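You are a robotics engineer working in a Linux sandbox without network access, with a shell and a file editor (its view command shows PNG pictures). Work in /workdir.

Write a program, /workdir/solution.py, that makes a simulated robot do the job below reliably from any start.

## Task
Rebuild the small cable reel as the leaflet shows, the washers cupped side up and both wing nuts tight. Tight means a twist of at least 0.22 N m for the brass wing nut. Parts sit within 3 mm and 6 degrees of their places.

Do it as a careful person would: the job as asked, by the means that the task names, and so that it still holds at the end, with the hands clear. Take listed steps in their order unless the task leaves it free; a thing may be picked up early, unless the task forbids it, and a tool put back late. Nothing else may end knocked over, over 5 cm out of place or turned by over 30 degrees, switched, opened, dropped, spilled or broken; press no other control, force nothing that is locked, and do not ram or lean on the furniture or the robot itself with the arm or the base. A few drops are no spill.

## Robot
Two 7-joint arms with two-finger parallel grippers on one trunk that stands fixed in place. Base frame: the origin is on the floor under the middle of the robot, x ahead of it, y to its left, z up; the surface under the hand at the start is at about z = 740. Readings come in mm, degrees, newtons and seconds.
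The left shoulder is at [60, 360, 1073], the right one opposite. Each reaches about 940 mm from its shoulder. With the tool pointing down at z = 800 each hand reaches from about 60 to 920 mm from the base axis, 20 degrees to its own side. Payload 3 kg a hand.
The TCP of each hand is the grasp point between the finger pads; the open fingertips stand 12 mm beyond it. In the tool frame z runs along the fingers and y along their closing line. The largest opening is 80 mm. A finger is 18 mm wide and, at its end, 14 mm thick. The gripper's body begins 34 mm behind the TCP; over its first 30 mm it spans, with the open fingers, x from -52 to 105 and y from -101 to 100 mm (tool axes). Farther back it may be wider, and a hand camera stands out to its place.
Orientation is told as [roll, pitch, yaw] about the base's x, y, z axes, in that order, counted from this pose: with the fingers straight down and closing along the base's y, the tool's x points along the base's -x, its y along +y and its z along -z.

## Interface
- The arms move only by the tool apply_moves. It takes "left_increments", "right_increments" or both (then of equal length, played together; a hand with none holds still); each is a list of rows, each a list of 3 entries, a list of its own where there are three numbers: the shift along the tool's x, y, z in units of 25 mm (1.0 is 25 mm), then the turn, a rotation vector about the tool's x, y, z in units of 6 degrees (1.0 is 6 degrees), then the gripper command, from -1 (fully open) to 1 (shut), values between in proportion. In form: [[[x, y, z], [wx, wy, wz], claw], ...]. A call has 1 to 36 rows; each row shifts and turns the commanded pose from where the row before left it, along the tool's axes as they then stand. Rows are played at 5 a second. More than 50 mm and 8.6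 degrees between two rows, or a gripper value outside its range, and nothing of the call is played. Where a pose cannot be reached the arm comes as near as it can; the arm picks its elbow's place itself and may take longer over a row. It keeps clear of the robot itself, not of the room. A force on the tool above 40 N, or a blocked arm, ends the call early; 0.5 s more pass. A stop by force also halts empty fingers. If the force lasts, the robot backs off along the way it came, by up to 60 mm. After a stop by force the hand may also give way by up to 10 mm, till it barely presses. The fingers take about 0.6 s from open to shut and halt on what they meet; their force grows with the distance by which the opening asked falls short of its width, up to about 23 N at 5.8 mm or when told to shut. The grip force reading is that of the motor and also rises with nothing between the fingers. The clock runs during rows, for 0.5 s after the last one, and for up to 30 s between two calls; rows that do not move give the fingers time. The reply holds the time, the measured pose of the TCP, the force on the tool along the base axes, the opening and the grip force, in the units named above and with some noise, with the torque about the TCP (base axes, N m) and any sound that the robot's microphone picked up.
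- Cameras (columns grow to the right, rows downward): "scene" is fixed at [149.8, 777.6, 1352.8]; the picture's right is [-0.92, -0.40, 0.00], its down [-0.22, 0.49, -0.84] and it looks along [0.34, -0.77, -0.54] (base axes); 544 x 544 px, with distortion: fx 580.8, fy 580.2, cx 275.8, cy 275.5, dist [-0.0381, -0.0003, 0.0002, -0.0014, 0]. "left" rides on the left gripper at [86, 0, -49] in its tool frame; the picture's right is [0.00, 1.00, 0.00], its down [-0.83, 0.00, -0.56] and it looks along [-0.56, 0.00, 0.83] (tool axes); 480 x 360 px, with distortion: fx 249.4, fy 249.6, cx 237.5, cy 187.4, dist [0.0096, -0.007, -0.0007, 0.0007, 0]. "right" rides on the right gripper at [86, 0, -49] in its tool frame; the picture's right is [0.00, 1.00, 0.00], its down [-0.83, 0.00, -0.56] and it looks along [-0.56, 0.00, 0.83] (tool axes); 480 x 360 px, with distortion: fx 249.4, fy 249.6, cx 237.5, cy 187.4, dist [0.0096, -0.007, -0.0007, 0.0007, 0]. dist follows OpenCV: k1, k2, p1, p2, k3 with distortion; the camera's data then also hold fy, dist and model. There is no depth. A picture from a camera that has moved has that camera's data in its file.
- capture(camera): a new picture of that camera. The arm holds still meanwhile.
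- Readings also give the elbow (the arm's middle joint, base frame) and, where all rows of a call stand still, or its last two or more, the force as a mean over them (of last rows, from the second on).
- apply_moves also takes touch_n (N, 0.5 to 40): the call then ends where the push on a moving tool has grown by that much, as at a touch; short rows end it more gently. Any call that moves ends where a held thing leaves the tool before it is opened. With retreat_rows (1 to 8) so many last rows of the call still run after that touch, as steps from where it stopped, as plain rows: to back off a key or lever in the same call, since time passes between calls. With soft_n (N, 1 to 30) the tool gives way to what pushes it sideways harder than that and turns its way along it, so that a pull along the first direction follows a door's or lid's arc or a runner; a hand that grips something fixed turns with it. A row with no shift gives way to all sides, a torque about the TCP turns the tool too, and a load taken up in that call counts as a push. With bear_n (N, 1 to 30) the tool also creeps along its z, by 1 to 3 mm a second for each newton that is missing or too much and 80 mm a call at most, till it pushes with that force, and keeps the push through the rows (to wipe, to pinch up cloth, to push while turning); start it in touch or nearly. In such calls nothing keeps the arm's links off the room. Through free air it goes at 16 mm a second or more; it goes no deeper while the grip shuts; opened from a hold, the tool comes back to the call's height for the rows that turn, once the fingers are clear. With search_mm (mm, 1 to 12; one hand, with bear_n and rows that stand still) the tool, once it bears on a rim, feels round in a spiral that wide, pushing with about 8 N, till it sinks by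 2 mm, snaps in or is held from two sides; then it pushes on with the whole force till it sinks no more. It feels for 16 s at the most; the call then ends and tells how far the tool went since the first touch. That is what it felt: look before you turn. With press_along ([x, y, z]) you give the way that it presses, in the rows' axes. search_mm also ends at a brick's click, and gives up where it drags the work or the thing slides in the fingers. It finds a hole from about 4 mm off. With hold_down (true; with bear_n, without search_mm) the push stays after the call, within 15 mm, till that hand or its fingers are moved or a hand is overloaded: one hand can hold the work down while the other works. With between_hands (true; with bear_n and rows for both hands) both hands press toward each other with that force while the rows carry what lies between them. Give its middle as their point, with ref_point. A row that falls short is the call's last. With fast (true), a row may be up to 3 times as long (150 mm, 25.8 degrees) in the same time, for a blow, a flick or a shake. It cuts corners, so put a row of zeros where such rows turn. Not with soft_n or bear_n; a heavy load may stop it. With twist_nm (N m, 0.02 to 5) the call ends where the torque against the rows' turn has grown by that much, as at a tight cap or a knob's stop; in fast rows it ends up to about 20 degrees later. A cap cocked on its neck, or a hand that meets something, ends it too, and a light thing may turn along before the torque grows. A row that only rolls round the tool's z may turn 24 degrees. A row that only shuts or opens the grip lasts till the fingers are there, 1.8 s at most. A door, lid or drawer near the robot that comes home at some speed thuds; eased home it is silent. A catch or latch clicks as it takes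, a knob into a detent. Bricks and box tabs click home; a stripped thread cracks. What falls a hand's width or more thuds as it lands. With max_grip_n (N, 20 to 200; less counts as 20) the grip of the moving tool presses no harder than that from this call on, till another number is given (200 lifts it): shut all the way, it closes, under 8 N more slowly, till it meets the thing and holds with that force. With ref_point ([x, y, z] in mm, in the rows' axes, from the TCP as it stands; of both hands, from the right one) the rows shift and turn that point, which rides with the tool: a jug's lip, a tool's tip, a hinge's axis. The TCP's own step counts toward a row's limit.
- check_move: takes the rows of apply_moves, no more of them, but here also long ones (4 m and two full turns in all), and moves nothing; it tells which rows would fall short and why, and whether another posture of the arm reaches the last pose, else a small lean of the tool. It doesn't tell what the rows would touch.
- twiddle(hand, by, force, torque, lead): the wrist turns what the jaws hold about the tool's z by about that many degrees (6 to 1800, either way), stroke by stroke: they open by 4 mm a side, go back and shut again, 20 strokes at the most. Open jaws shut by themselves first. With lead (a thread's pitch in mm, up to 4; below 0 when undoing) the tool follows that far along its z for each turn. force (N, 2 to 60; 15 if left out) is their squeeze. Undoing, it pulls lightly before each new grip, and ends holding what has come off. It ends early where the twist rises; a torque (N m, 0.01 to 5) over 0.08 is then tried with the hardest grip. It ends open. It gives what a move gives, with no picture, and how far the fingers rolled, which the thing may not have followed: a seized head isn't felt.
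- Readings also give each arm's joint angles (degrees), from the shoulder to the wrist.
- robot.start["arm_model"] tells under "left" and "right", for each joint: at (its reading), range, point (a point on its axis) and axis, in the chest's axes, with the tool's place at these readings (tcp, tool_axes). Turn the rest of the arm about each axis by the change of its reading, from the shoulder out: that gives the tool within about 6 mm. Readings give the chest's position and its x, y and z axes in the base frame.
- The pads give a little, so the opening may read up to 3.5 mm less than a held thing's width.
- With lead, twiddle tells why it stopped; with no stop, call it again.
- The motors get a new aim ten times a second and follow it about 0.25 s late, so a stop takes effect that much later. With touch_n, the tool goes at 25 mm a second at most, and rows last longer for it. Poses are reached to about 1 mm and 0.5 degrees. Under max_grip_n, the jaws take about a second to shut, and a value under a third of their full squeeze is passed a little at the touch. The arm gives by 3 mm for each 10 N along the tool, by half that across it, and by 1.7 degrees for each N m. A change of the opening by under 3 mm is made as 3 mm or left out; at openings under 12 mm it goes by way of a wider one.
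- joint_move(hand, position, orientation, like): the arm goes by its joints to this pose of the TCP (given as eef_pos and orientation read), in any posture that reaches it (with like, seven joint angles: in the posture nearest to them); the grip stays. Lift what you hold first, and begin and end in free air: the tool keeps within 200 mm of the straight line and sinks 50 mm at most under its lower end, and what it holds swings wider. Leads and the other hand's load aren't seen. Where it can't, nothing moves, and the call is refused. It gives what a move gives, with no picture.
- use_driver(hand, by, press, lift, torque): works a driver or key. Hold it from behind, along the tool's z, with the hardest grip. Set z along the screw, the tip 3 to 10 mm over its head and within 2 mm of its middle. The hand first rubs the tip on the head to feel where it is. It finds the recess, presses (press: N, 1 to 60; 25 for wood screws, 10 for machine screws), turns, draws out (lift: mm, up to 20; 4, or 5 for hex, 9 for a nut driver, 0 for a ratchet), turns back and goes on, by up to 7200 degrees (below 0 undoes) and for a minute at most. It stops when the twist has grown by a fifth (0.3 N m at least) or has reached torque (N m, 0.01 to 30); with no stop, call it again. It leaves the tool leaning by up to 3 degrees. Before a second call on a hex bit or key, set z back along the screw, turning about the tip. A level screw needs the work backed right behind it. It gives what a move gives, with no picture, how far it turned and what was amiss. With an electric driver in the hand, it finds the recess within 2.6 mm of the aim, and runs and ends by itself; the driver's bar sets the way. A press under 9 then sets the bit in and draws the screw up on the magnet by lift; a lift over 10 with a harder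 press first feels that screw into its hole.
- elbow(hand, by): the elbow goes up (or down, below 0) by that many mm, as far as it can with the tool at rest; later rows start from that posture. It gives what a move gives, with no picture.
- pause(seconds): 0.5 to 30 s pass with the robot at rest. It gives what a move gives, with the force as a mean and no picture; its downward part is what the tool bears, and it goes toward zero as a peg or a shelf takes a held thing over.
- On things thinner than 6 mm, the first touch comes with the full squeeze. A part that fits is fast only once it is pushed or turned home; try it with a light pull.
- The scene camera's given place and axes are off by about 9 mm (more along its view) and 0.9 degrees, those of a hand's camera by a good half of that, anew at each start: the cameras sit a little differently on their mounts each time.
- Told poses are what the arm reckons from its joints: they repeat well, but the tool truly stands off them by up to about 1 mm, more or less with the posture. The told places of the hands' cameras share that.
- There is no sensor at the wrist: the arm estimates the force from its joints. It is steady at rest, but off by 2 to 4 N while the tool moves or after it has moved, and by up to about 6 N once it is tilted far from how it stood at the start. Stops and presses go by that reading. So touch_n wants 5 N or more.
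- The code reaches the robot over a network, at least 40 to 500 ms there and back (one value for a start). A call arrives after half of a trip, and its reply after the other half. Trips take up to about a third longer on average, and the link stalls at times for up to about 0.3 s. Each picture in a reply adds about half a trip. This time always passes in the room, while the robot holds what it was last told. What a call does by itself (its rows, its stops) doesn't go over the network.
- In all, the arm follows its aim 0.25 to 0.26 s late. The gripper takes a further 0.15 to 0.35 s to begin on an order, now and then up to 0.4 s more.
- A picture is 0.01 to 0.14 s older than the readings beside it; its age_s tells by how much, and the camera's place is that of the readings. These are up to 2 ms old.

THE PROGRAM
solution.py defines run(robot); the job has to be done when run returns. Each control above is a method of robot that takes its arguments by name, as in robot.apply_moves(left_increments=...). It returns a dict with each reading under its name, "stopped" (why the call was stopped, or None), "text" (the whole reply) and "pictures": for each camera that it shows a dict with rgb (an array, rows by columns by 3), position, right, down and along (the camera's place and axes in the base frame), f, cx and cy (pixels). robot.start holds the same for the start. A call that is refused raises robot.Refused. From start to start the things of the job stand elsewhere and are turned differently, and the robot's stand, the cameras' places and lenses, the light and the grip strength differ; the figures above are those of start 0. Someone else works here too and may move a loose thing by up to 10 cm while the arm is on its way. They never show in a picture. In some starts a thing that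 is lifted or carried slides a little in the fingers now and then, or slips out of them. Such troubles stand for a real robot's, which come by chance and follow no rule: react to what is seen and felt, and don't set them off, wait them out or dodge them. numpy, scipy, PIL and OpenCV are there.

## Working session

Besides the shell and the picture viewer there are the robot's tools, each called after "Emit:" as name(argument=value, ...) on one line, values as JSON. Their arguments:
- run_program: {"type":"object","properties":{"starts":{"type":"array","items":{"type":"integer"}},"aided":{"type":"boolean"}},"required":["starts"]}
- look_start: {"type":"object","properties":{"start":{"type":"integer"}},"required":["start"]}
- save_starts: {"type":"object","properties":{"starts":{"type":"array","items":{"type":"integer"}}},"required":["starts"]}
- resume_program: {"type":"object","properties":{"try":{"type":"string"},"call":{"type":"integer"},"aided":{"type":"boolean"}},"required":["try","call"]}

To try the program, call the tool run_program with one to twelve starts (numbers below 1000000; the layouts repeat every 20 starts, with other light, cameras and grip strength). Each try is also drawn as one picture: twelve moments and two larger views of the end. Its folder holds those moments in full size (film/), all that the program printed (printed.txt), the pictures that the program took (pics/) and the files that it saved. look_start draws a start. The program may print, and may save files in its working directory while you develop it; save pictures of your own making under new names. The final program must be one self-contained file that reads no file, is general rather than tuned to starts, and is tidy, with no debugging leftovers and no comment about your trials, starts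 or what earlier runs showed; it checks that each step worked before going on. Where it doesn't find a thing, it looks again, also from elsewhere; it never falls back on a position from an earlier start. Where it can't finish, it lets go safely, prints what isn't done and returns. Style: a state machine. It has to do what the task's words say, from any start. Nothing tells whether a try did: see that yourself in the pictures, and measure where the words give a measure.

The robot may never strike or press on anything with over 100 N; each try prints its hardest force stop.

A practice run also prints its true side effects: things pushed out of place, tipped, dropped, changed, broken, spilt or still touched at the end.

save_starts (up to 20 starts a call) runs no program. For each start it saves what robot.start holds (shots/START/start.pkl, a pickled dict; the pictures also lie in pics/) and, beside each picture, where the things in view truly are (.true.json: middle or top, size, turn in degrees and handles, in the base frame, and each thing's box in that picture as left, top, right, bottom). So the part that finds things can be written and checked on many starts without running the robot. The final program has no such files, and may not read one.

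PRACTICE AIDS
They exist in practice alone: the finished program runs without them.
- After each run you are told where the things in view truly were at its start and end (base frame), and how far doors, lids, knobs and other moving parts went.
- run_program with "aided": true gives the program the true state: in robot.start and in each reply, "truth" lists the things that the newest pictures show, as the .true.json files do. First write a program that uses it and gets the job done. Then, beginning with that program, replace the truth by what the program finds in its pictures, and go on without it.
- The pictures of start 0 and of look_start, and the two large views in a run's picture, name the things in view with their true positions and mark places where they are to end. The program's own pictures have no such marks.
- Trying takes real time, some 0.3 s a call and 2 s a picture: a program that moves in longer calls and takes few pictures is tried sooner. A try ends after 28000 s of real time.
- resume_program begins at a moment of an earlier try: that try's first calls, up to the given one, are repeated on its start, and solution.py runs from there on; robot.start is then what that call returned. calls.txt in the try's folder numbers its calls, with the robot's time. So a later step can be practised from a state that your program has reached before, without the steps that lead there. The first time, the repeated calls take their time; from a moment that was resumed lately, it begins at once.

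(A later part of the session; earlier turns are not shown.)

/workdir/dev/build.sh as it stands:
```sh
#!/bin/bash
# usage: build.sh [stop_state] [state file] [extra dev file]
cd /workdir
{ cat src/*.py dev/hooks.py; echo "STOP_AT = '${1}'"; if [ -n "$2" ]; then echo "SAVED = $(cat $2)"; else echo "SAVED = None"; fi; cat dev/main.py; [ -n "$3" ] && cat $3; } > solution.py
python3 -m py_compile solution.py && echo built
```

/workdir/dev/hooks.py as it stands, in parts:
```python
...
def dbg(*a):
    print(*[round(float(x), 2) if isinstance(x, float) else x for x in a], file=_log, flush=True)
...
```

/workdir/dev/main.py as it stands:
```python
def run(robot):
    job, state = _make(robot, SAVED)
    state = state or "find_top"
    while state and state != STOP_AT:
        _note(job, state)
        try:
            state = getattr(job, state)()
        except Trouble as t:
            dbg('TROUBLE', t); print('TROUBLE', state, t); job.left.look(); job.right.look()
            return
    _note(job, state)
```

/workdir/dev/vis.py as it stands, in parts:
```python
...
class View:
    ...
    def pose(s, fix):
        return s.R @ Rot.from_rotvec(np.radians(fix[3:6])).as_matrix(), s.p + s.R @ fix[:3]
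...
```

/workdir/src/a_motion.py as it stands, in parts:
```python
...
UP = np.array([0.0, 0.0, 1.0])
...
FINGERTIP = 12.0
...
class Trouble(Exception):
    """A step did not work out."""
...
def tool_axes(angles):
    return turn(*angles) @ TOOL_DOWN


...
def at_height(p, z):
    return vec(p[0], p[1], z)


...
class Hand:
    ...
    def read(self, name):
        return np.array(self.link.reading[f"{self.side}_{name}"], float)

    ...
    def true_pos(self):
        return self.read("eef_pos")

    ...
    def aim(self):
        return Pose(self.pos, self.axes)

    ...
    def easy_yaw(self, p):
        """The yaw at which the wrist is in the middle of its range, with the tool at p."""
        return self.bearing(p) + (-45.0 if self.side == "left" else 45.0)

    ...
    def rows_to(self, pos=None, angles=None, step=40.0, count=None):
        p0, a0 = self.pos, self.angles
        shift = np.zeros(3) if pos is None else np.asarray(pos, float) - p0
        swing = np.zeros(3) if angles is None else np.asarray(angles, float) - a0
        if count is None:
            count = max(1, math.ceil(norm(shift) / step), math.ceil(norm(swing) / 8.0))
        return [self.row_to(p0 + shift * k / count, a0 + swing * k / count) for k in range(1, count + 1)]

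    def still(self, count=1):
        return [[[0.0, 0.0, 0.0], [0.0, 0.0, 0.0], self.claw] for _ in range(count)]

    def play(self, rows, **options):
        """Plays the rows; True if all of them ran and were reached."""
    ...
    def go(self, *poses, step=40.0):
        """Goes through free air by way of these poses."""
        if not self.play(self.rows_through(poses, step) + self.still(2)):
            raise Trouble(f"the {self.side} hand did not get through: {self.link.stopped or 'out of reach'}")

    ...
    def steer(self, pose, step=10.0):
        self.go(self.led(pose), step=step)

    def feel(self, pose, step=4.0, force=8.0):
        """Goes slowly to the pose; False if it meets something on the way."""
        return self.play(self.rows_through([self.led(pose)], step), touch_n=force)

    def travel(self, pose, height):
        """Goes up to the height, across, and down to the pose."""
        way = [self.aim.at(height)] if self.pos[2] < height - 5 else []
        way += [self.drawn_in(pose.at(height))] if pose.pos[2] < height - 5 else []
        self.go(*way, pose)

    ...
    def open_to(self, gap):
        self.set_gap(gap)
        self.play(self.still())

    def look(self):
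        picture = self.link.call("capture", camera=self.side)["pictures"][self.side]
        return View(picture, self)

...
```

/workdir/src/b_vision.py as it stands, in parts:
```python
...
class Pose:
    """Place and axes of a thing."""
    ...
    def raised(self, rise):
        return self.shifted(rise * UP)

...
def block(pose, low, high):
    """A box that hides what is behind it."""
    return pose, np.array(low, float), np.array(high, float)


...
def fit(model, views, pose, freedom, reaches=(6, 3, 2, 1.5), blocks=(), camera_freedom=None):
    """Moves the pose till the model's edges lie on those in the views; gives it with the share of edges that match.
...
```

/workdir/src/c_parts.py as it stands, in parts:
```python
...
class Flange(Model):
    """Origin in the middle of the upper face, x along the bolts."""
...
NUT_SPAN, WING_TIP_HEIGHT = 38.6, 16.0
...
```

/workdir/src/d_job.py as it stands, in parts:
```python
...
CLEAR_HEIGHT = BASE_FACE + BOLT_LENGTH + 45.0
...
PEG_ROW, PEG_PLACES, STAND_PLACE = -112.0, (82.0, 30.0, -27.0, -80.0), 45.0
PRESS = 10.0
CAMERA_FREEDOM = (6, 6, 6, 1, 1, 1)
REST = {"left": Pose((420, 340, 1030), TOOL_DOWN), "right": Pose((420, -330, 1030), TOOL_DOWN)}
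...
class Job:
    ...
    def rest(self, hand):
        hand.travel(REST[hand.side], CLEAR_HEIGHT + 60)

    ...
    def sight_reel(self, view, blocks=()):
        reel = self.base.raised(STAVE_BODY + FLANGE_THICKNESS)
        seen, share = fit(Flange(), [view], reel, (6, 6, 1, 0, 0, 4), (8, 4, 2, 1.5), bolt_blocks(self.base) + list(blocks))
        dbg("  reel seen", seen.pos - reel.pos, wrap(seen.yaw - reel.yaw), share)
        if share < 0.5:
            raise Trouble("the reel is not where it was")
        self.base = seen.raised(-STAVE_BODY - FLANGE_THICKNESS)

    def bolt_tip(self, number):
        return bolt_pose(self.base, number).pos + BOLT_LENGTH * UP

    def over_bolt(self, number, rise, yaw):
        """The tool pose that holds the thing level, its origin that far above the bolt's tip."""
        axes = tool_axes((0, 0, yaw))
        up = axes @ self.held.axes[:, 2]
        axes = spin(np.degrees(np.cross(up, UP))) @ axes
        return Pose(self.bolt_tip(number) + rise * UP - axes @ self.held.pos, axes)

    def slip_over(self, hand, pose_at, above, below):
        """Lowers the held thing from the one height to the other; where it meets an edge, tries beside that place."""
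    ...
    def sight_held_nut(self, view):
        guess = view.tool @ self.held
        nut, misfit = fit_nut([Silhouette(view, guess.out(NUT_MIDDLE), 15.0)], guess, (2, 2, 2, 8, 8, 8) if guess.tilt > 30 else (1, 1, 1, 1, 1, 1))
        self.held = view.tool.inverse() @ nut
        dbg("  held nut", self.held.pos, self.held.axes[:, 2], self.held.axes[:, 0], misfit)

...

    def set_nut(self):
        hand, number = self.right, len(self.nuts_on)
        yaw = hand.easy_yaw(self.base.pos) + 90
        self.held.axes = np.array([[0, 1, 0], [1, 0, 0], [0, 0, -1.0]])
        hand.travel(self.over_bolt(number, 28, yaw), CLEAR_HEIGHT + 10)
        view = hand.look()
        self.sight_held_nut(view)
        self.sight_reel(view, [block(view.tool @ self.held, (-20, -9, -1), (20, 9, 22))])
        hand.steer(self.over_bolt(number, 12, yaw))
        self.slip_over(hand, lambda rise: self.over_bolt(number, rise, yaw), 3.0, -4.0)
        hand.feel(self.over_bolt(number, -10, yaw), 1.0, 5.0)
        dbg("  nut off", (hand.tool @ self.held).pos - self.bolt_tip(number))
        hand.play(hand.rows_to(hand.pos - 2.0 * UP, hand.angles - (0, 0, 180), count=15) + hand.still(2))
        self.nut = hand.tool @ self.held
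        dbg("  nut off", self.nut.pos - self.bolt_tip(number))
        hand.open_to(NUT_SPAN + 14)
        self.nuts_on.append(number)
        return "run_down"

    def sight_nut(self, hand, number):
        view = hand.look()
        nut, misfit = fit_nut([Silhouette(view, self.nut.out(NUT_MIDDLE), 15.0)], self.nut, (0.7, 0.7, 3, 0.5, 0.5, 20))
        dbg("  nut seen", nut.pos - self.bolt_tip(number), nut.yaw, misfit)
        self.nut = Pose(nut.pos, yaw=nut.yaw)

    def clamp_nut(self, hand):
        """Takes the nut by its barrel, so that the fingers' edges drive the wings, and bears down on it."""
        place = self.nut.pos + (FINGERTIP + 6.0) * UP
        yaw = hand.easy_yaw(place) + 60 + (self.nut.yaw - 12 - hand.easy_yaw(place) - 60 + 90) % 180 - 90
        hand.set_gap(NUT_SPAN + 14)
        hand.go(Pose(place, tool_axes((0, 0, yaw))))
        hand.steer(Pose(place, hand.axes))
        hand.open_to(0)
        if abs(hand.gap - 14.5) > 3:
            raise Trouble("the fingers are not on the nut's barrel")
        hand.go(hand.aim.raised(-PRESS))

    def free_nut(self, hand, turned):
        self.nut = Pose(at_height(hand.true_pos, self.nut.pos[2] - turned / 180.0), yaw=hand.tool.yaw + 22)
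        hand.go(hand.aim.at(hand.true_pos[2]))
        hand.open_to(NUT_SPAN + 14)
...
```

View /workdir/m.png

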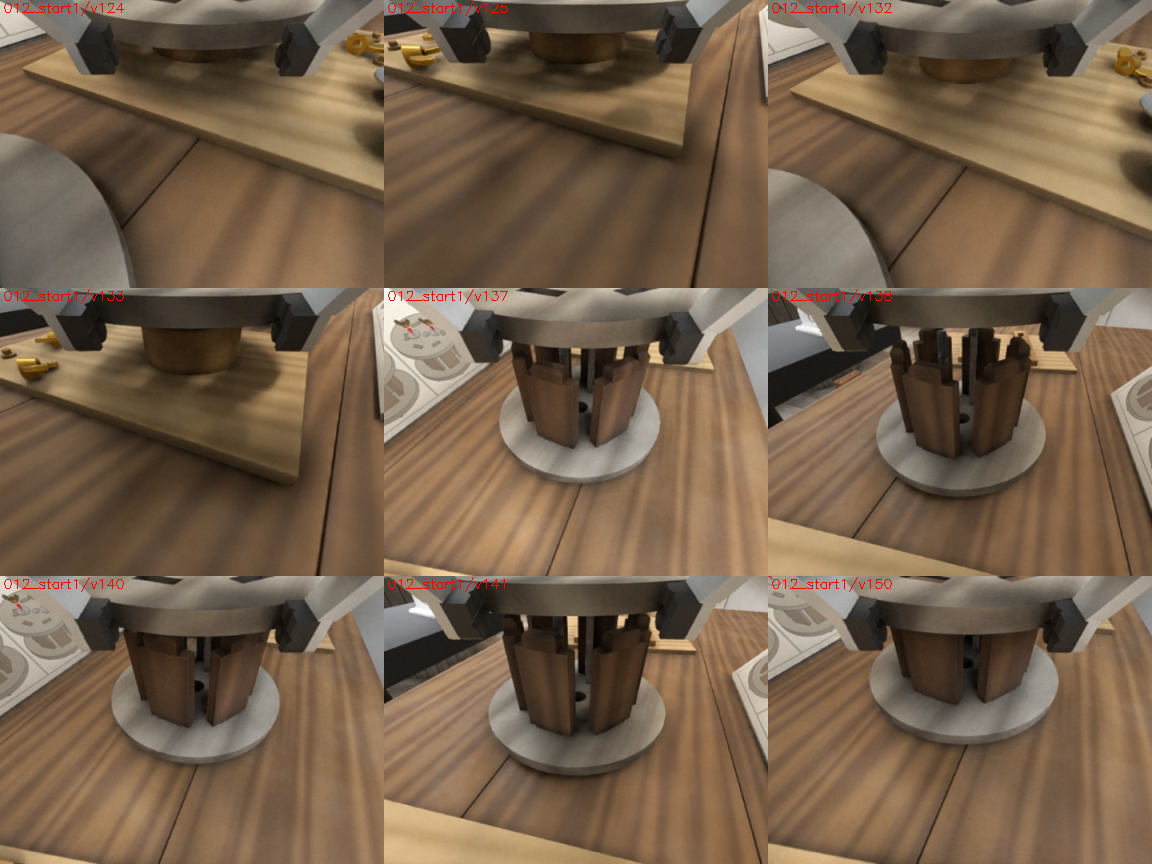

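```bash
cd /workdir && python3 - <<'EOF'
p='src/d_job.py'; s=open(p).read()
i=s.index('    def set_nut(self):')
s=s[:i]+'''    def set_nut(self):
        hand, number = self.right, len(self.nuts_on)
        yaw = hand.easy_yaw(self.base.pos) + 15
        self.held.axes = np.array([[0, 1, 0], [1, 0, 0], [0, 0, -1.0]])
        hand.travel(self.over_bolt(number, 28, yaw), CLEAR_HEIGHT + 10)
        view = hand.look()
        self.sight_held_nut(view)
        self.sight_reel(view, [block(view.tool @ self.held, (-20, -9, -1), (20, 9, 22))])
        hand.steer(self.over_bolt(number, 12, yaw))
        self.slip_over(hand, lambda rise: self.over_bolt(number, rise, yaw), 3.0, -4.0)
        hand.feel(self.over_bolt(number, -9, yaw), 1.0, 5.0)
        self.nut = hand.tool @ self.held
        dbg("  nut off", self.nut.pos - self.bolt_tip(number))
        hand.open_to(NUT_SPAN + 14)
        self.nuts_on.append(number)
        return "run_down"

    def clamp_nut(self, hand, yaw):
        """Takes the nut by its barrel, so that the fingers' edges drive the wings, and bears down on it."""
        hand.go(Pose(self.nut.pos + (FINGERTIP + 6.0) * UP, tool_axes((0, 0, yaw))))
        hand.steer(Pose(self.nut.pos + (FINGERTIP + 6.0) * UP, hand.axes))
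        hand.open_to(0)
        if abs(hand.gap - 14.5) > 3:
            raise Trouble("the fingers are not on the nut's barrel")
        self.bear_down(hand)

    def bear_down(self, hand):
        hand.play(hand.rows_to(at_height(hand.pos, hand.true_pos[2] - PRESS)) + hand.still(2))

    def let_go_of_nut(self, hand):
        hand.play(hand.rows_to(at_height(hand.pos, hand.true_pos[2])) + hand.still(1))
        hand.open_to(NUT_SPAN + 14)

    def twist_home(self, hand, end, rest):
        """Turns the nut on in short steps, no farther than to the end; gives the twist that it takes."""
        twists = [0.0, 0.0]
        while hand.angles[2] > end + 1 and len(twists) < 12 and min(twists[-2:]) < FIRM_TWIST:
            hand.play(hand.rows_to(angles=hand.angles - (0, 0, min(6, hand.angles[2] - end)), count=2) + hand.still(2))
            twists.append(hand.read("torque")[2] - rest)
        dbg("  twists", np.array(twists), hand.read("ft_force"))
        return min(twists[-2:]) if min(twists[-2:]) >= FIRM_TWIST else np.median(twists[-5:]) * (len(twists) > 9)

    def run_down(self):
        hand, rests = self.right, []
        start = hand.easy_yaw(self.nut.pos) + 90
        for stroke in range(20):
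            self.clamp_nut(hand, start)
            rests.append(hand.read("torque")[2])
            twist, end = 0.0, start - 180
            while twist < ENOUGH_TWIST and hand.angles[2] > end + 1:
                if not hand.play(hand.rows_to(angles=(0, 0, end), count=math.ceil((hand.angles[2] - end) / (15 if stroke < 9 else 6))) + hand.still(2), twist_nm=0.4):
                    self.bear_down(hand)
                    twist = self.twist_home(hand, end, np.mean(rests))
            dbg("  stroke", stroke, hand.true_pos, hand.read("ft_force"), hand.read("torque")[2], hand.gap)
            self.nut = Pose(at_height(self.nut.pos, max(self.nut.pos[2] - PITCH / 2, self.bolt_tip(0)[2] - 15.0)))
            self.let_go_of_nut(hand)
            if twist >= ENOUGH_TWIST:
                hand.go(hand.aim.raised(45))
                self.sight_reel(hand.look())
                return "find_nut" if len(self.nuts_on) < 2 else "finish"
        raise Trouble("the nut does not come down")

    def finish(self):
        self.rest(self.right)
        return None
'''
s=s.replace('PRESS = 10.0\n','PRESS, PITCH = 10.0, 1.25\nFIRM_TWIST, ENOUGH_TWIST = 0.42, 0.33\n')
s=s.replace("fit(Flange(), [view], reel, (6, 6, 1, 0, 0, 4), (8, 4, 2, 1.5),","fit(Flange(), [view], reel, (6, 6, 1, 0, 0, 4), (14, 8, 4, 2, 1.5),")
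open(p,'w').write(s)
EOF
dev/build.sh
```

```text
built
```

Emit:
run_program(starts=[0,2,4,5,6,7], aided=true)

```text
start 0: the program ran to its end; ended at 410 s after 207 calls; force stops 0; side effects: none; picture: runs/025_start0/film.png
truly, at the start (base frame, mm): bolted reel flange middle [456.0, 15.0, 803.0], turned 45.0 degrees; reel stave middle [390.0, 363.0, 801.0], turned 5.0 degrees; reel stave middle [395.0, 295.0, 801.0], turned 5.0 degrees; reel stave middle [401.0, 227.0, 801.0], turned 5.0 degrees; reel stave middle [509.0, 373.0, 801.0], turned 5.0 degrees; reel stave middle [515.0, 305.0, 801.0], turned 5.0 degrees; reel stave middle [521.0, 238.0, 801.0], turned 5.0 degrees; loose reel flange middle [477.0, -260.0, 790.0], turned -90.0 degrees; cupped washer middle [320.0, -178.0, 761.0], turned -90.0 degrees; cupped washer middle [320.0, -230.0, 761.0], turned -90.0 degrees; brass wing nut middle [370.0, -338.0, 757.0], turned 139.0 degrees; brass wing nut middle [320.0, -340.0, 762.0], turned 0.0 degrees; flange board middle [432.0, -260.0, 762.0], turned -90.0 degrees; stave board middle [455.0, 300.0, 750.0], turned -85.0 degrees; leaflet middle [741.0, 78.0, 873.0], turned -93.0 degrees
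truly, at the end (base frame, mm): bolted reel flange middle [456.0, 15.0, 803.0], turned 46.0 degrees; reel stave middle [400.0, 29.0, 797.0], turned -14.0 degrees; reel stave middle [440.0, 71.0, 797.0], turned -74.0 degrees; reel stave middle [497.0, 56.0, 797.0], turned -134.0 degrees; reel stave middle [512.0, 0.0, 797.0], turned 166.0 degrees; reel stave middle [472.0, -41.0, 797.0], turned -74.0 degrees; reel stave middle [415.0, -27.0, 797.0], turned 45.0 degrees; loose reel flange middle [456.0, 14.0, 843.0], turned -134.0 degrees; cupped washer middle [433.0, -10.0, 852.0], turned -103.0 degrees; cupped washer middle [479.0, 39.0, 852.0], turned -103.0 degrees; brass wing nut middle [470.0, -269.0, 791.0], turned -46.0 degrees; brass wing nut middle [320.0, -341.0, 762.0], turned 0.0 degrees; flange board middle [433.0, -261.0, 762.0], turned -90.0 degrees; stave board middle [455.0, 300.0, 750.0], turned -85.0 degrees; leaflet middle [741.0, 78.0, 873.0], turned -93.0 degrees
TROUBLE take_nut the right hand did not get through: stopped in row 4 (right hand): the held thing left the tool; the commanded pose is now the measured one

start 2: the program ran to its end; ended at 126 s after 66 calls; force stops 0; side effects: rl stave0 is still touched; picture: runs/025_start2/film.png
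truly, at the start (base frame, mm): bolted reel flange middle [451.0, 83.0, 803.0], turned -68.0 degrees; reel stave middle [422.0, 444.0, 801.0], turned 7.0 degrees; reel stave middle [430.0, 376.0, 801.0], turned 7.0 degrees; reel stave middle [438.0, 309.0, 801.0], turned 7.0 degrees; reel stave middle [541.0, 459.0, 801.0], turned 7.0 degrees; reel stave middle [549.0, 391.0, 801.0], turned 7.0 degrees; reel stave middle [557.0, 324.0, 801.0], turned 7.0 degrees; loose reel flange middle [543.0, -191.0, 790.0], turned -88.0 degrees; cupped washer middle [382.0, -115.0, 761.0], turned -88.0 degrees; cupped washer middle [385.0, -167.0, 761.0], turned -88.0 degrees; brass wing nut middle [387.0, -223.0, 762.0], turned 2.0 degrees; brass wing nut middle [442.0, -306.0, 757.0], turned -26.0 degrees; stave board middle [490.0, 384.0, 750.0], turned -83.0 degrees; flange board middle [498.0, -193.0, 762.0], turned -88.0 degrees; leaflet middle [770.0, 56.0, 873.0], turned -88.0 degrees
truly, at the end (base frame, mm): bolted reel flange middle [451.0, 83.0, 803.0], turned -68.0 degrees; reel stave middle [415.0, 36.0, 797.0], turned 52.0 degrees; reel stave middle [393.0, 91.0, 797.0], turned -8.0 degrees; reel stave middle [429.0, 137.0, 797.0], turned -68.0 degrees; reel stave middle [541.0, 459.0, 801.0], turned 7.0 degrees; reel stave middle [549.0, 391.0, 801.0], turned 7.0 degrees; reel stave middle [557.0, 324.0, 801.0], turned 7.0 degrees; loose reel flange middle [543.0, -191.0, 790.0], turned -88.0 degrees; cupped washer middle [382.0, -115.0, 761.0], turned -88.0 degrees; cupped washer middle [385.0, -167.0, 761.0], turned -88.0 degrees; brass wing nut middle [387.0, -223.0, 762.0], turned 2.0 degrees; brass wing nut middle [442.0, -306.0, 757.0], turned -26.0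 degrees; flange board middle [498.0, -193.0, 762.0], turned -88.0 degrees; leaflet middle [770.0, 56.0, 873.0], turned -88.0 degrees; stave board middle [490.0, 384.0, 750.0], turned -83.0 degrees
TROUBLE set_stave the stave did not go into its slot

start 4: the program ran to its end; ended at 115 s after 60 calls; force stops 0; side effects: none; picture: runs/025_start4/film.png
truly, at the start (base frame, mm): bolted reel flange middle [661.0, 43.0, 803.0], turned -59.0 degrees; reel stave middle [564.0, 389.0, 801.0], turned 8.0 degrees; reel stave middle [574.0, 322.0, 801.0], turned 8.0 degrees; reel stave middle [583.0, 254.0, 801.0], turned 8.0 degrees; reel stave middle [683.0, 406.0, 801.0], turned 8.0 degrees; reel stave middle [692.0, 339.0, 801.0], turned 8.0 degrees; reel stave middle [702.0, 271.0, 801.0], turned 8.0 degrees; loose reel flange middle [659.0, -265.0, 790.0], turned -88.0 degrees; cupped washer middle [499.0, -189.0, 761.0], turned -88.0 degrees; cupped washer middle [501.0, -241.0, 761.0], turned -88.0 degrees; brass wing nut middle [496.0, -373.0, 757.0], turned 47.0 degrees; brass wing nut middle [559.0, -339.0, 757.0], turned 29.0 degrees; stave board middle [633.0, 330.0, 750.0], turned -82.0 degrees; flange board middle [614.0, -267.0, 762.0], turned -88.0 degrees
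truly, at the end (base frame, mm): bolted reel flange middle [661.0, 43.0, 803.0], turned -59.0 degrees; reel stave middle [677.0, 349.0, 767.0], turned 6.0 degrees; reel stave middle [720.0, 44.0, 797.0], turned -179.0 degrees; reel stave middle [691.0, -7.0, 797.0], turned -59.0 degrees; reel stave middle [683.0, 406.0, 801.0], turned 8.0 degrees; reel stave middle [763.0, 344.0, 755.0], turned -180.0 degrees; reel stave middle [702.0, 271.0, 801.0], turned 8.0 degrees; loose reel flange middle [659.0, -265.0, 790.0], turned -88.0 degrees; cupped washer middle [499.0, -189.0, 761.0], turned -88.0 degrees; cupped washer middle [501.0, -241.0, 761.0], turned -88.0 degrees; brass wing nut middle [496.0, -373.0, 757.0], turned 47.0 degrees; brass wing nut middle [559.0, -339.0, 757.0], turned 29.0 degrees; stave board middle [633.0, 330.0, 750.0], turned -82.0 degrees; flange board middle [614.0, -267.0, 762.0], turned -88.0 degrees; leaflet middle [950.0, 90.0, 873.0], turned -93.0 degrees
TROUBLE set_stave the left hand did not get through: stopped in row 8 (left hand): the held thing left the tool; the commanded pose is now the measured one

start 5: the program ran to its end; ended at 642 s after 346 calls; force stops 3, the hardest at 45 N; side effects: none; picture: runs/025_start5/film.png
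truly, at the start (base frame, mm): bolted reel flange middle [429.0, -28.0, 803.0], turned -24.0 degrees; reel stave middle [415.0, 357.0, 801.0], turned -7.0 degrees; reel stave middle [407.0, 289.0, 801.0], turned -7.0 degrees; reel stave middle [399.0, 221.0, 801.0], turned -7.0 degrees; reel stave middle [534.0, 343.0, 801.0], turned -7.0 degrees; reel stave middle [526.0, 275.0, 801.0], turned -7.0 degrees; reel stave middle [519.0, 208.0, 801.0], turned -7.0 degrees; loose reel flange middle [481.0, -335.0, 790.0], turned -104.0 degrees; cupped washer middle [348.0, -218.0, 761.0], turned -104.0 degrees; cupped washer middle [336.0, -269.0, 761.0], turned -104.0 degrees; brass wing nut middle [369.0, -395.0, 757.0], turned -129.0 degrees; brass wing nut middle [360.0, -326.0, 757.0], turned -180.0 degrees; leaflet middle [745.0, -95.0, 873.0], turned -93.0 degrees; stave board middle [467.0, 282.0, 750.0], turned -97.0 degrees; flange board middle [438.0, -324.0, 762.0], turned -104.0 degrees
truly, at the end (base frame, mm): bolted reel flange middle [428.0, -34.0, 803.0], turned -11.0 degrees; reel stave middle [409.0, 21.0, 797.0], turned -71.0 degrees; reel stave middle [466.0, 10.0, 797.0], turned -131.0 degrees; reel stave middle [485.0, -45.0, 797.0], turned 168.0 degrees; reel stave middle [446.0, -89.0, 797.0], turned -72.0 degrees; reel stave middle [389.0, -77.0, 797.0], turned 49.0 degrees; reel stave middle [371.0, -22.0, 797.0], turned -12.0 degrees; loose reel flange middle [428.0, -34.0, 843.0], turned -12.0 degrees; cupped washer middle [395.0, -28.0, 851.0], turned -109.0 degrees; cupped washer middle [461.0, -40.0, 851.0], turned -102.0 degrees; brass wing nut middle [461.0, -40.0, 861.0], turned 166.0 degrees; stave board middle [467.0, 282.0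, 750.0], turned -97.0 degrees; leaflet middle [745.0, -95.0, 873.0], turned -93.0 degrees; flange board middle [438.0, -324.0, 762.0], turned -104.0 degrees
TROUBLE run_down the reel is not where it was

start 6: the program ran to its end; ended at 333 s after 185 calls; force stops 0; side effects: none; picture: runs/025_start6/film.png
truly, at the start (base frame, mm): bolted reel flange middle [463.0, -34.0, 803.0], turned 68.0 degrees; reel stave middle [453.0, 315.0, 801.0], turned -2.0 degrees; reel stave middle [451.0, 247.0, 801.0], turned -2.0 degrees; reel stave middle [448.0, 179.0, 801.0], turned -2.0 degrees; reel stave middle [573.0, 312.0, 801.0], turned -2.0 degrees; reel stave middle [570.0, 244.0, 801.0], turned -2.0 degrees; reel stave middle [568.0, 176.0, 801.0], turned -2.0 degrees; loose reel flange middle [527.0, -310.0, 790.0], turned -90.0 degrees; cupped washer middle [370.0, -228.0, 761.0], turned -90.0 degrees; cupped washer middle [370.0, -280.0, 761.0], turned -90.0 degrees; brass wing nut middle [370.0, -336.0, 762.0], turned 0.0 degrees; brass wing nut middle [390.0, -391.0, 757.0], turned 128.0 degrees; flange board middle [482.0, -310.0, 762.0], turned -90.0 degrees; stave board middle [511.0, 246.0, 750.0], turned -92.0 degrees; leaflet middle [788.0, 3.0, 873.0], turned -89.0 degrees
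truly, at the end (base frame, mm): bolted reel flange middle [463.0, -33.0, 803.0], turned 68.0 degrees; reel stave middle [405.0, -42.0, 797.0], turned 8.0 degrees; reel stave middle [427.0, 13.0, 797.0], turned -52.0 degrees; reel stave middle [485.0, 20.0, 797.0], turned -112.0 degrees; reel stave middle [521.0, -26.0, 797.0], turned -172.0 degrees; reel stave middle [499.0, -80.0, 797.0], turned 128.0 degrees; reel stave middle [441.0, -87.0, 797.0], turned -112.0 degrees; loose reel flange middle [463.0, -34.0, 843.0], turned -112.0 degrees; cupped washer middle [450.0, -65.0, 852.0], turned -107.0 degrees; cupped washer middle [476.0, -2.0, 852.0], turned -106.0 degrees; brass wing nut middle [370.0, -336.0, 762.0], turned 0.0 degrees; brass wing nut middle [389.0, -389.0, 757.0], turned 128.0 degrees; flange board middle [482.0, -310.0, 762.0], turned -90.0 degrees; stave board middle [511.0, 246.0, 750.0], turned -92.0 degrees; leaflet middle [788.0, 3.0, 873.0], turned -89.0 degrees
TROUBLE take_nut the wing nut is not where it was

start 7: the program ran to its end; ended at 196 s after 114 calls; force stops 0; side effects: rl stave3 is still touched; picture: runs/025_start7/film.png
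truly, at the start (base frame, mm): bolted reel flange middle [465.0, 36.0, 803.0], turned -150.0 degrees; reel stave middle [397.0, 408.0, 801.0], turned -11.0 degrees; reel stave middle [384.0, 341.0, 801.0], turned -11.0 degrees; reel stave middle [372.0, 274.0, 801.0], turned -11.0 degrees; reel stave middle [515.0, 385.0, 801.0], turned -11.0 degrees; reel stave middle [502.0, 319.0, 801.0], turned -11.0 degrees; reel stave middle [490.0, 252.0, 801.0], turned -11.0 degrees; loose reel flange middle [511.0, -265.0, 790.0], turned -91.0 degrees; cupped washer middle [355.0, -181.0, 761.0], turned -91.0 degrees; cupped washer middle [354.0, -233.0, 761.0], turned -91.0 degrees; brass wing nut middle [365.0, -324.0, 757.0], turned -45.0 degrees; brass wing nut middle [418.0, -353.0, 757.0], turned -20.0 degrees; flange board middle [466.0, -264.0, 762.0], turned -91.0 degrees; stave board middle [443.0, 330.0, 750.0], turned -101.0 degrees; leaflet middle [744.0, 85.0, 873.0], turned -91.0 degrees
truly, at the end (base frame, mm): bolted reel flange middle [464.0, 36.0, 803.0], turned -150.0 degrees; reel stave middle [414.0, 65.0, 797.0], turned -29.0 degrees; reel stave middle [464.0, 95.0, 797.0], turned -90.0 degrees; reel stave middle [515.0, 65.0, 797.0], turned -150.0 degrees; reel stave middle [513.0, 9.0, 797.0], turned 150.0 degrees; reel stave middle [464.0, -21.0, 797.0], turned -89.0 degrees; reel stave middle [414.0, 8.0, 797.0], turned 30.0 degrees; loose reel flange middle [511.0, -265.0, 790.0], turned -91.0 degrees; cupped washer middle [355.0, -181.0, 761.0], turned -91.0 degrees; cupped washer middle [354.0, -233.0, 761.0], turned -91.0 degrees; brass wing nut middle [365.0, -324.0, 757.0], turned -45.0 degrees; brass wing nut middle [418.0, -353.0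, 757.0], turned -20.0 degrees; leaflet middle [744.0, 85.0, 873.0], turned -91.0 degrees; flange board middle [466.0, -264.0, 762.0], turned -91.0 degrees; stave board middle [443.0, 330.0, 750.0], turned -101.0 degrees
TROUBLE set_stave the stave did not go into its slot
```

```bash
cd /workdir && cat > dev/tl.sh <<'EOF'
#!/bin/bash
# usage: tl.sh run n  -> last n lines, short
tail -${2:-20} /workdir/runs/$1/log.txt | grep -v " capture " | sed 's/ j\[[^]]*\] e\[[^]]*\]//; s/ t[0-9.]* apply / /; s/the commanded pose.*//; s/ T\[[^]]*\]//' | cut -c1-${3:-150}
EOF
chmod +x dev/tl.sh; for r in 2 7; do echo == $r; dev/tl.sh 025_start$r 24; done; echo == 4; dev/tl.sh 025_start4 18;  echo == 0; dev/tl.sh 025_start0 22; echo == 6; dev/tl.sh 025_start6 14
```

```text
== 2
  stave seen [-0.61 -0.48 -0.28] 0.01 0.82
   #54 l n5 p[418.5,443.3,866.3] o[-0.1,0.1,6.6] F[0.9,0.1,0.1] g54.3/0.0 
   #55 l n6 p[418.8,442.9,840.2] o[0.1,-0.2,6.9] F[0.7,-0.1,1.2] g54.3/0.0 {'touch_n': 8.0}
   #56 l n1 p[418.7,442.9,840.1] o[0.1,-0.2,6.9] F[0.8,0.1,1.0] g45.2/33.7 
   #57 l n4 p[418.9,443.0,855.8] o[0.1,-0.1,6.9] F[-0.6,-0.3,-0.6] g45.2/34.9 
STATE set_stave after call 57
   #58 l n16 p[413.4,32.9,972.9] o[0.2,-0.2,51.6] F[0.5,0.2,0.3] g45.2/33.4 
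  base seen [ 0.19 -0.32  0.21] -0.06 1.0
  held seen [0.75 0.12 0.26] [-0.24 -1.59 -0.03] 0.62
   #60 l n8 p[412.0,32.0,859.1] o[0.1,-1.7,51.6] F[-1.1,-0.2,-1.3] g45.2/33.2 
  base seen [-0.24  0.36 -0.22] -0.03 0.99
  held seen [ 0.22  0.01 -0.58] [ 0.   -0.4   0.04] 0.73
   #62 l n3 p[411.5,32.6,855.1] o[-0.4,-2.1,51.7] F[-0.1,-0.6,-0.8] g45.2/33.0 
  off [-0.46  0.02 18.52]
   #63 l n3 p[411.4,31.0,849.1] o[0.1,-2.2,51.7] F[0.0,0.1,-0.2] g45.2/33.5 
  off [ 0.72  0.23 12.53]
   #64 l n5 p[411.3,31.5,838.6] o[-0.3,-2.6,51.7] F[0.4,0.3,9.1] g45.2/33.2 {'touch_n': 12.0}
  short 2.02 [-0.17  0.4   2.07]
TROUBLE the stave did not go into its slot
   NEW 65 reel stave [415.  36. 797.] 52.0 2
== 7
  stave seen [-0.85 -0.13 -0.31] -0.08 0.88
   #102 l n5 p[511.4,386.1,865.8] o[0.2,-0.1,-11.1] F[0.1,-0.7,1.4] g54.2/0.0 
   #103 l n6 p[510.5,385.7,839.3] o[-0.2,-0.3,-10.6] F[0.9,0.1,0.3] g54.2/0.0 {'touch_n': 8.0}
   #104 l n1 p[510.6,385.7,839.5] o[-0.4,-0.1,-10.6] F[0.6,0.1,0.6] g45.2/36.0 
   #105 l n4 p[510.5,385.9,856.3] o[-0.4,-0.1,-10.6] F[-1.7,0.6,1.5] g45.2/36.2 
STATE set_stave after call 105
   #106 l n30 p[519.1,5.3,973.2] o[-0.3,0.1,150.4] F[0.6,0.0,0.8] g45.2/35.7 
  base seen [-0.33  0.68  0.12] 0.06 1.0
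  held seen [ 1.43 -0.49  2.85] [0.24 2.26 0.04] 0.43
   #108 l n8 p[515.7,8.2,857.8] o[-0.2,2.1,150.4] F[-0.1,0.3,-1.1] g45.2/35.4 
  base seen [ 0.5  -0.37  0.07] -0.1 0.89
  held seen [-1.78  1.01 -2.19] [-0.   -0.94  0.02] 0.38
   #110 l n3 p[515.5,8.3,851.0] o[-0.2,2.1,149.9] F[0.0,-1.0,1.4] g45.2/35.7 
  off [-0.04  0.38 17.8 ]
   #111 l n3 p[515.5,7.9,846.3] o[-0.2,2.1,149.9] F[1.0,-1.5,1.4] g45.2/35.5 
  off [ 0.16  0.03 13.1 ]
   #112 l n5 p[515.2,7.7,835.7] o[-0.4,2.4,150.3] F[0.2,-0.7,10.1] g45.2/36.0 {'touch_n': 12.0}
  short 2.5 [ 0.42 -0.02  2.5 ]
TROUBLE the stave did not go into its slot
   NEW 113 reel stave [513.   9. 797.] 150.0 3
== 4
STATE take_stave after call 51
   #52 l n28 p[560.0,388.2,889.9] o[0.0,0.0,7.8] F[-0.8,-0.1,-1.0] g54.5/0.0 
  stave seen [-1.05 -0.3  -0.58] -0.05 0.88
   #54 l n5 p[561.1,388.5,866.2] o[0.0,0.0,7.8] F[-0.6,1.5,0.2] g54.5/0.1 
   #55 l n6 p[561.0,389.3,841.0] o[0.0,0.0,8.3] F[-1.0,2.1,0.0] g54.5/0.2 {'touch_n': 8.0}
   #56 l n1 p[560.9,389.3,841.1] o[0.1,0.0,8.3] F[-1.1,2.1,0.0] g45.3/27.1 
   #57 l n4 p[561.0,389.1,856.4] o[0.0,0.0,8.3] F[-1.7,1.2,-0.5] g45.3/27.0 
STATE set_stave after call 57
   #58 l n21 p[595.3,310.1,973.7] o[-0.3,0.0,-26.0] F[-1.0,2.2,-0.8] g18.9/0.1 
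      >> heard: thud
      >> stopped in row 8 (left hand): the held thing left the tool; 
TROUBLE the left hand did not get through: stopped in row 8 (left hand): the held thing left the tool; 
   NEW 59 reel stave [676. 349. 771.] 3.0 73
   NEW 59 reel stave [757. 343. 760.] -168.0 100
   NEW 60 reel stave [763. 344. 755.] -180.0 90
== 0
   #195 r n24 p[483.6,-259.4,868.9] o[0.1,4.3,13.4] F[-1.6,1.4,1.7] g21.8/0.1 
   NEW 196 brass wing nut [ 478. -262.  792.] -57.0 90
   #197 r n14 p[475.4,-254.5,868.9] o[0.3,4.3,103.4] F[-2.0,-1.8,2.5] g21.8/0.0 
  nut found [ 478.78 -262.17  791.05] 89.82 -56.89 -0.32 0.019592088
  nut grip -2.01 [ 473.76 -265.45  796.  ] 36.53 True 0 0.84
   #199 r n12 p[473.2,-266.2,828.1] o[-0.1,0.2,32.9] F[-0.9,-0.2,1.5] g45.9/0.1 
  nut seen [-0.35 -0.28  0.42] 0.017162563
   #201 r n4 p[473.3,-265.4,814.2] o[0.2,-0.1,33.3] F[-2.8,-1.4,1.7] g45.9/0.0 
   #202 r n4 p[473.8,-266.3,803.6] o[0.2,-0.1,33.3] F[-2.0,-1.1,1.3] g45.9/0.0 
   #203 r n7 p[473.8,-265.6,796.4] o[0.0,0.0,33.0] F[-1.4,-0.3,1.5] g45.9/0.1 {'touch_n': 5.0}
      >> stopped in row 7 (right hand): the force on the tool changed by as much as was asked; 
  down [0.4  0.13 0.4 ]
   #204 r n1 p[473.7,-265.3,796.4] o[0.0,0.0,33.0] F[-1.2,-0.5,1.4] g36.3/23.1 
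   #205 r n4 p[473.3,-265.6,816.0] o[0.0,0.0,33.0] F[-1.6,0.4,1.7] g0.0/16.2 
      >> stopped in row 4 (right hand): the held thing left the tool; 
TROUBLE the right hand did not get through: stopped in row 4 (right hand): the held thing left the tool; 
   NEW 206 brass wing nut [ 470. -269.  791.] -46.0 122
== 6
  washer placed [-0.25 -0.72  0.27] 0.36 0.79
STATE find_nut after call 177
   #178 r n10 p[390.3,-362.5,933.4] o[-0.1,19.3,45.2] F[0.1,-0.1,-1.3] g46.1/0.1 
  nuts [array([ 388.58, -389.58,  757.  ]), array([ 370.69, -334.88,  757.  ]), array([ 493.1 , -307.43,  757.  ])]
STATE take_nut after call 179
   #180 r n8 p[499.7,-307.2,831.1] o[0.2,4.3,7.1] F[-0.6,0.6,-0.7] g46.1/0.1 
   #182 r n14 p[491.4,-301.4,831.7] o[0.2,4.3,96.9] F[0.0,0.5,-1.3] g46.1/0.1 
TROUBLE the wing nut is not where it was
```

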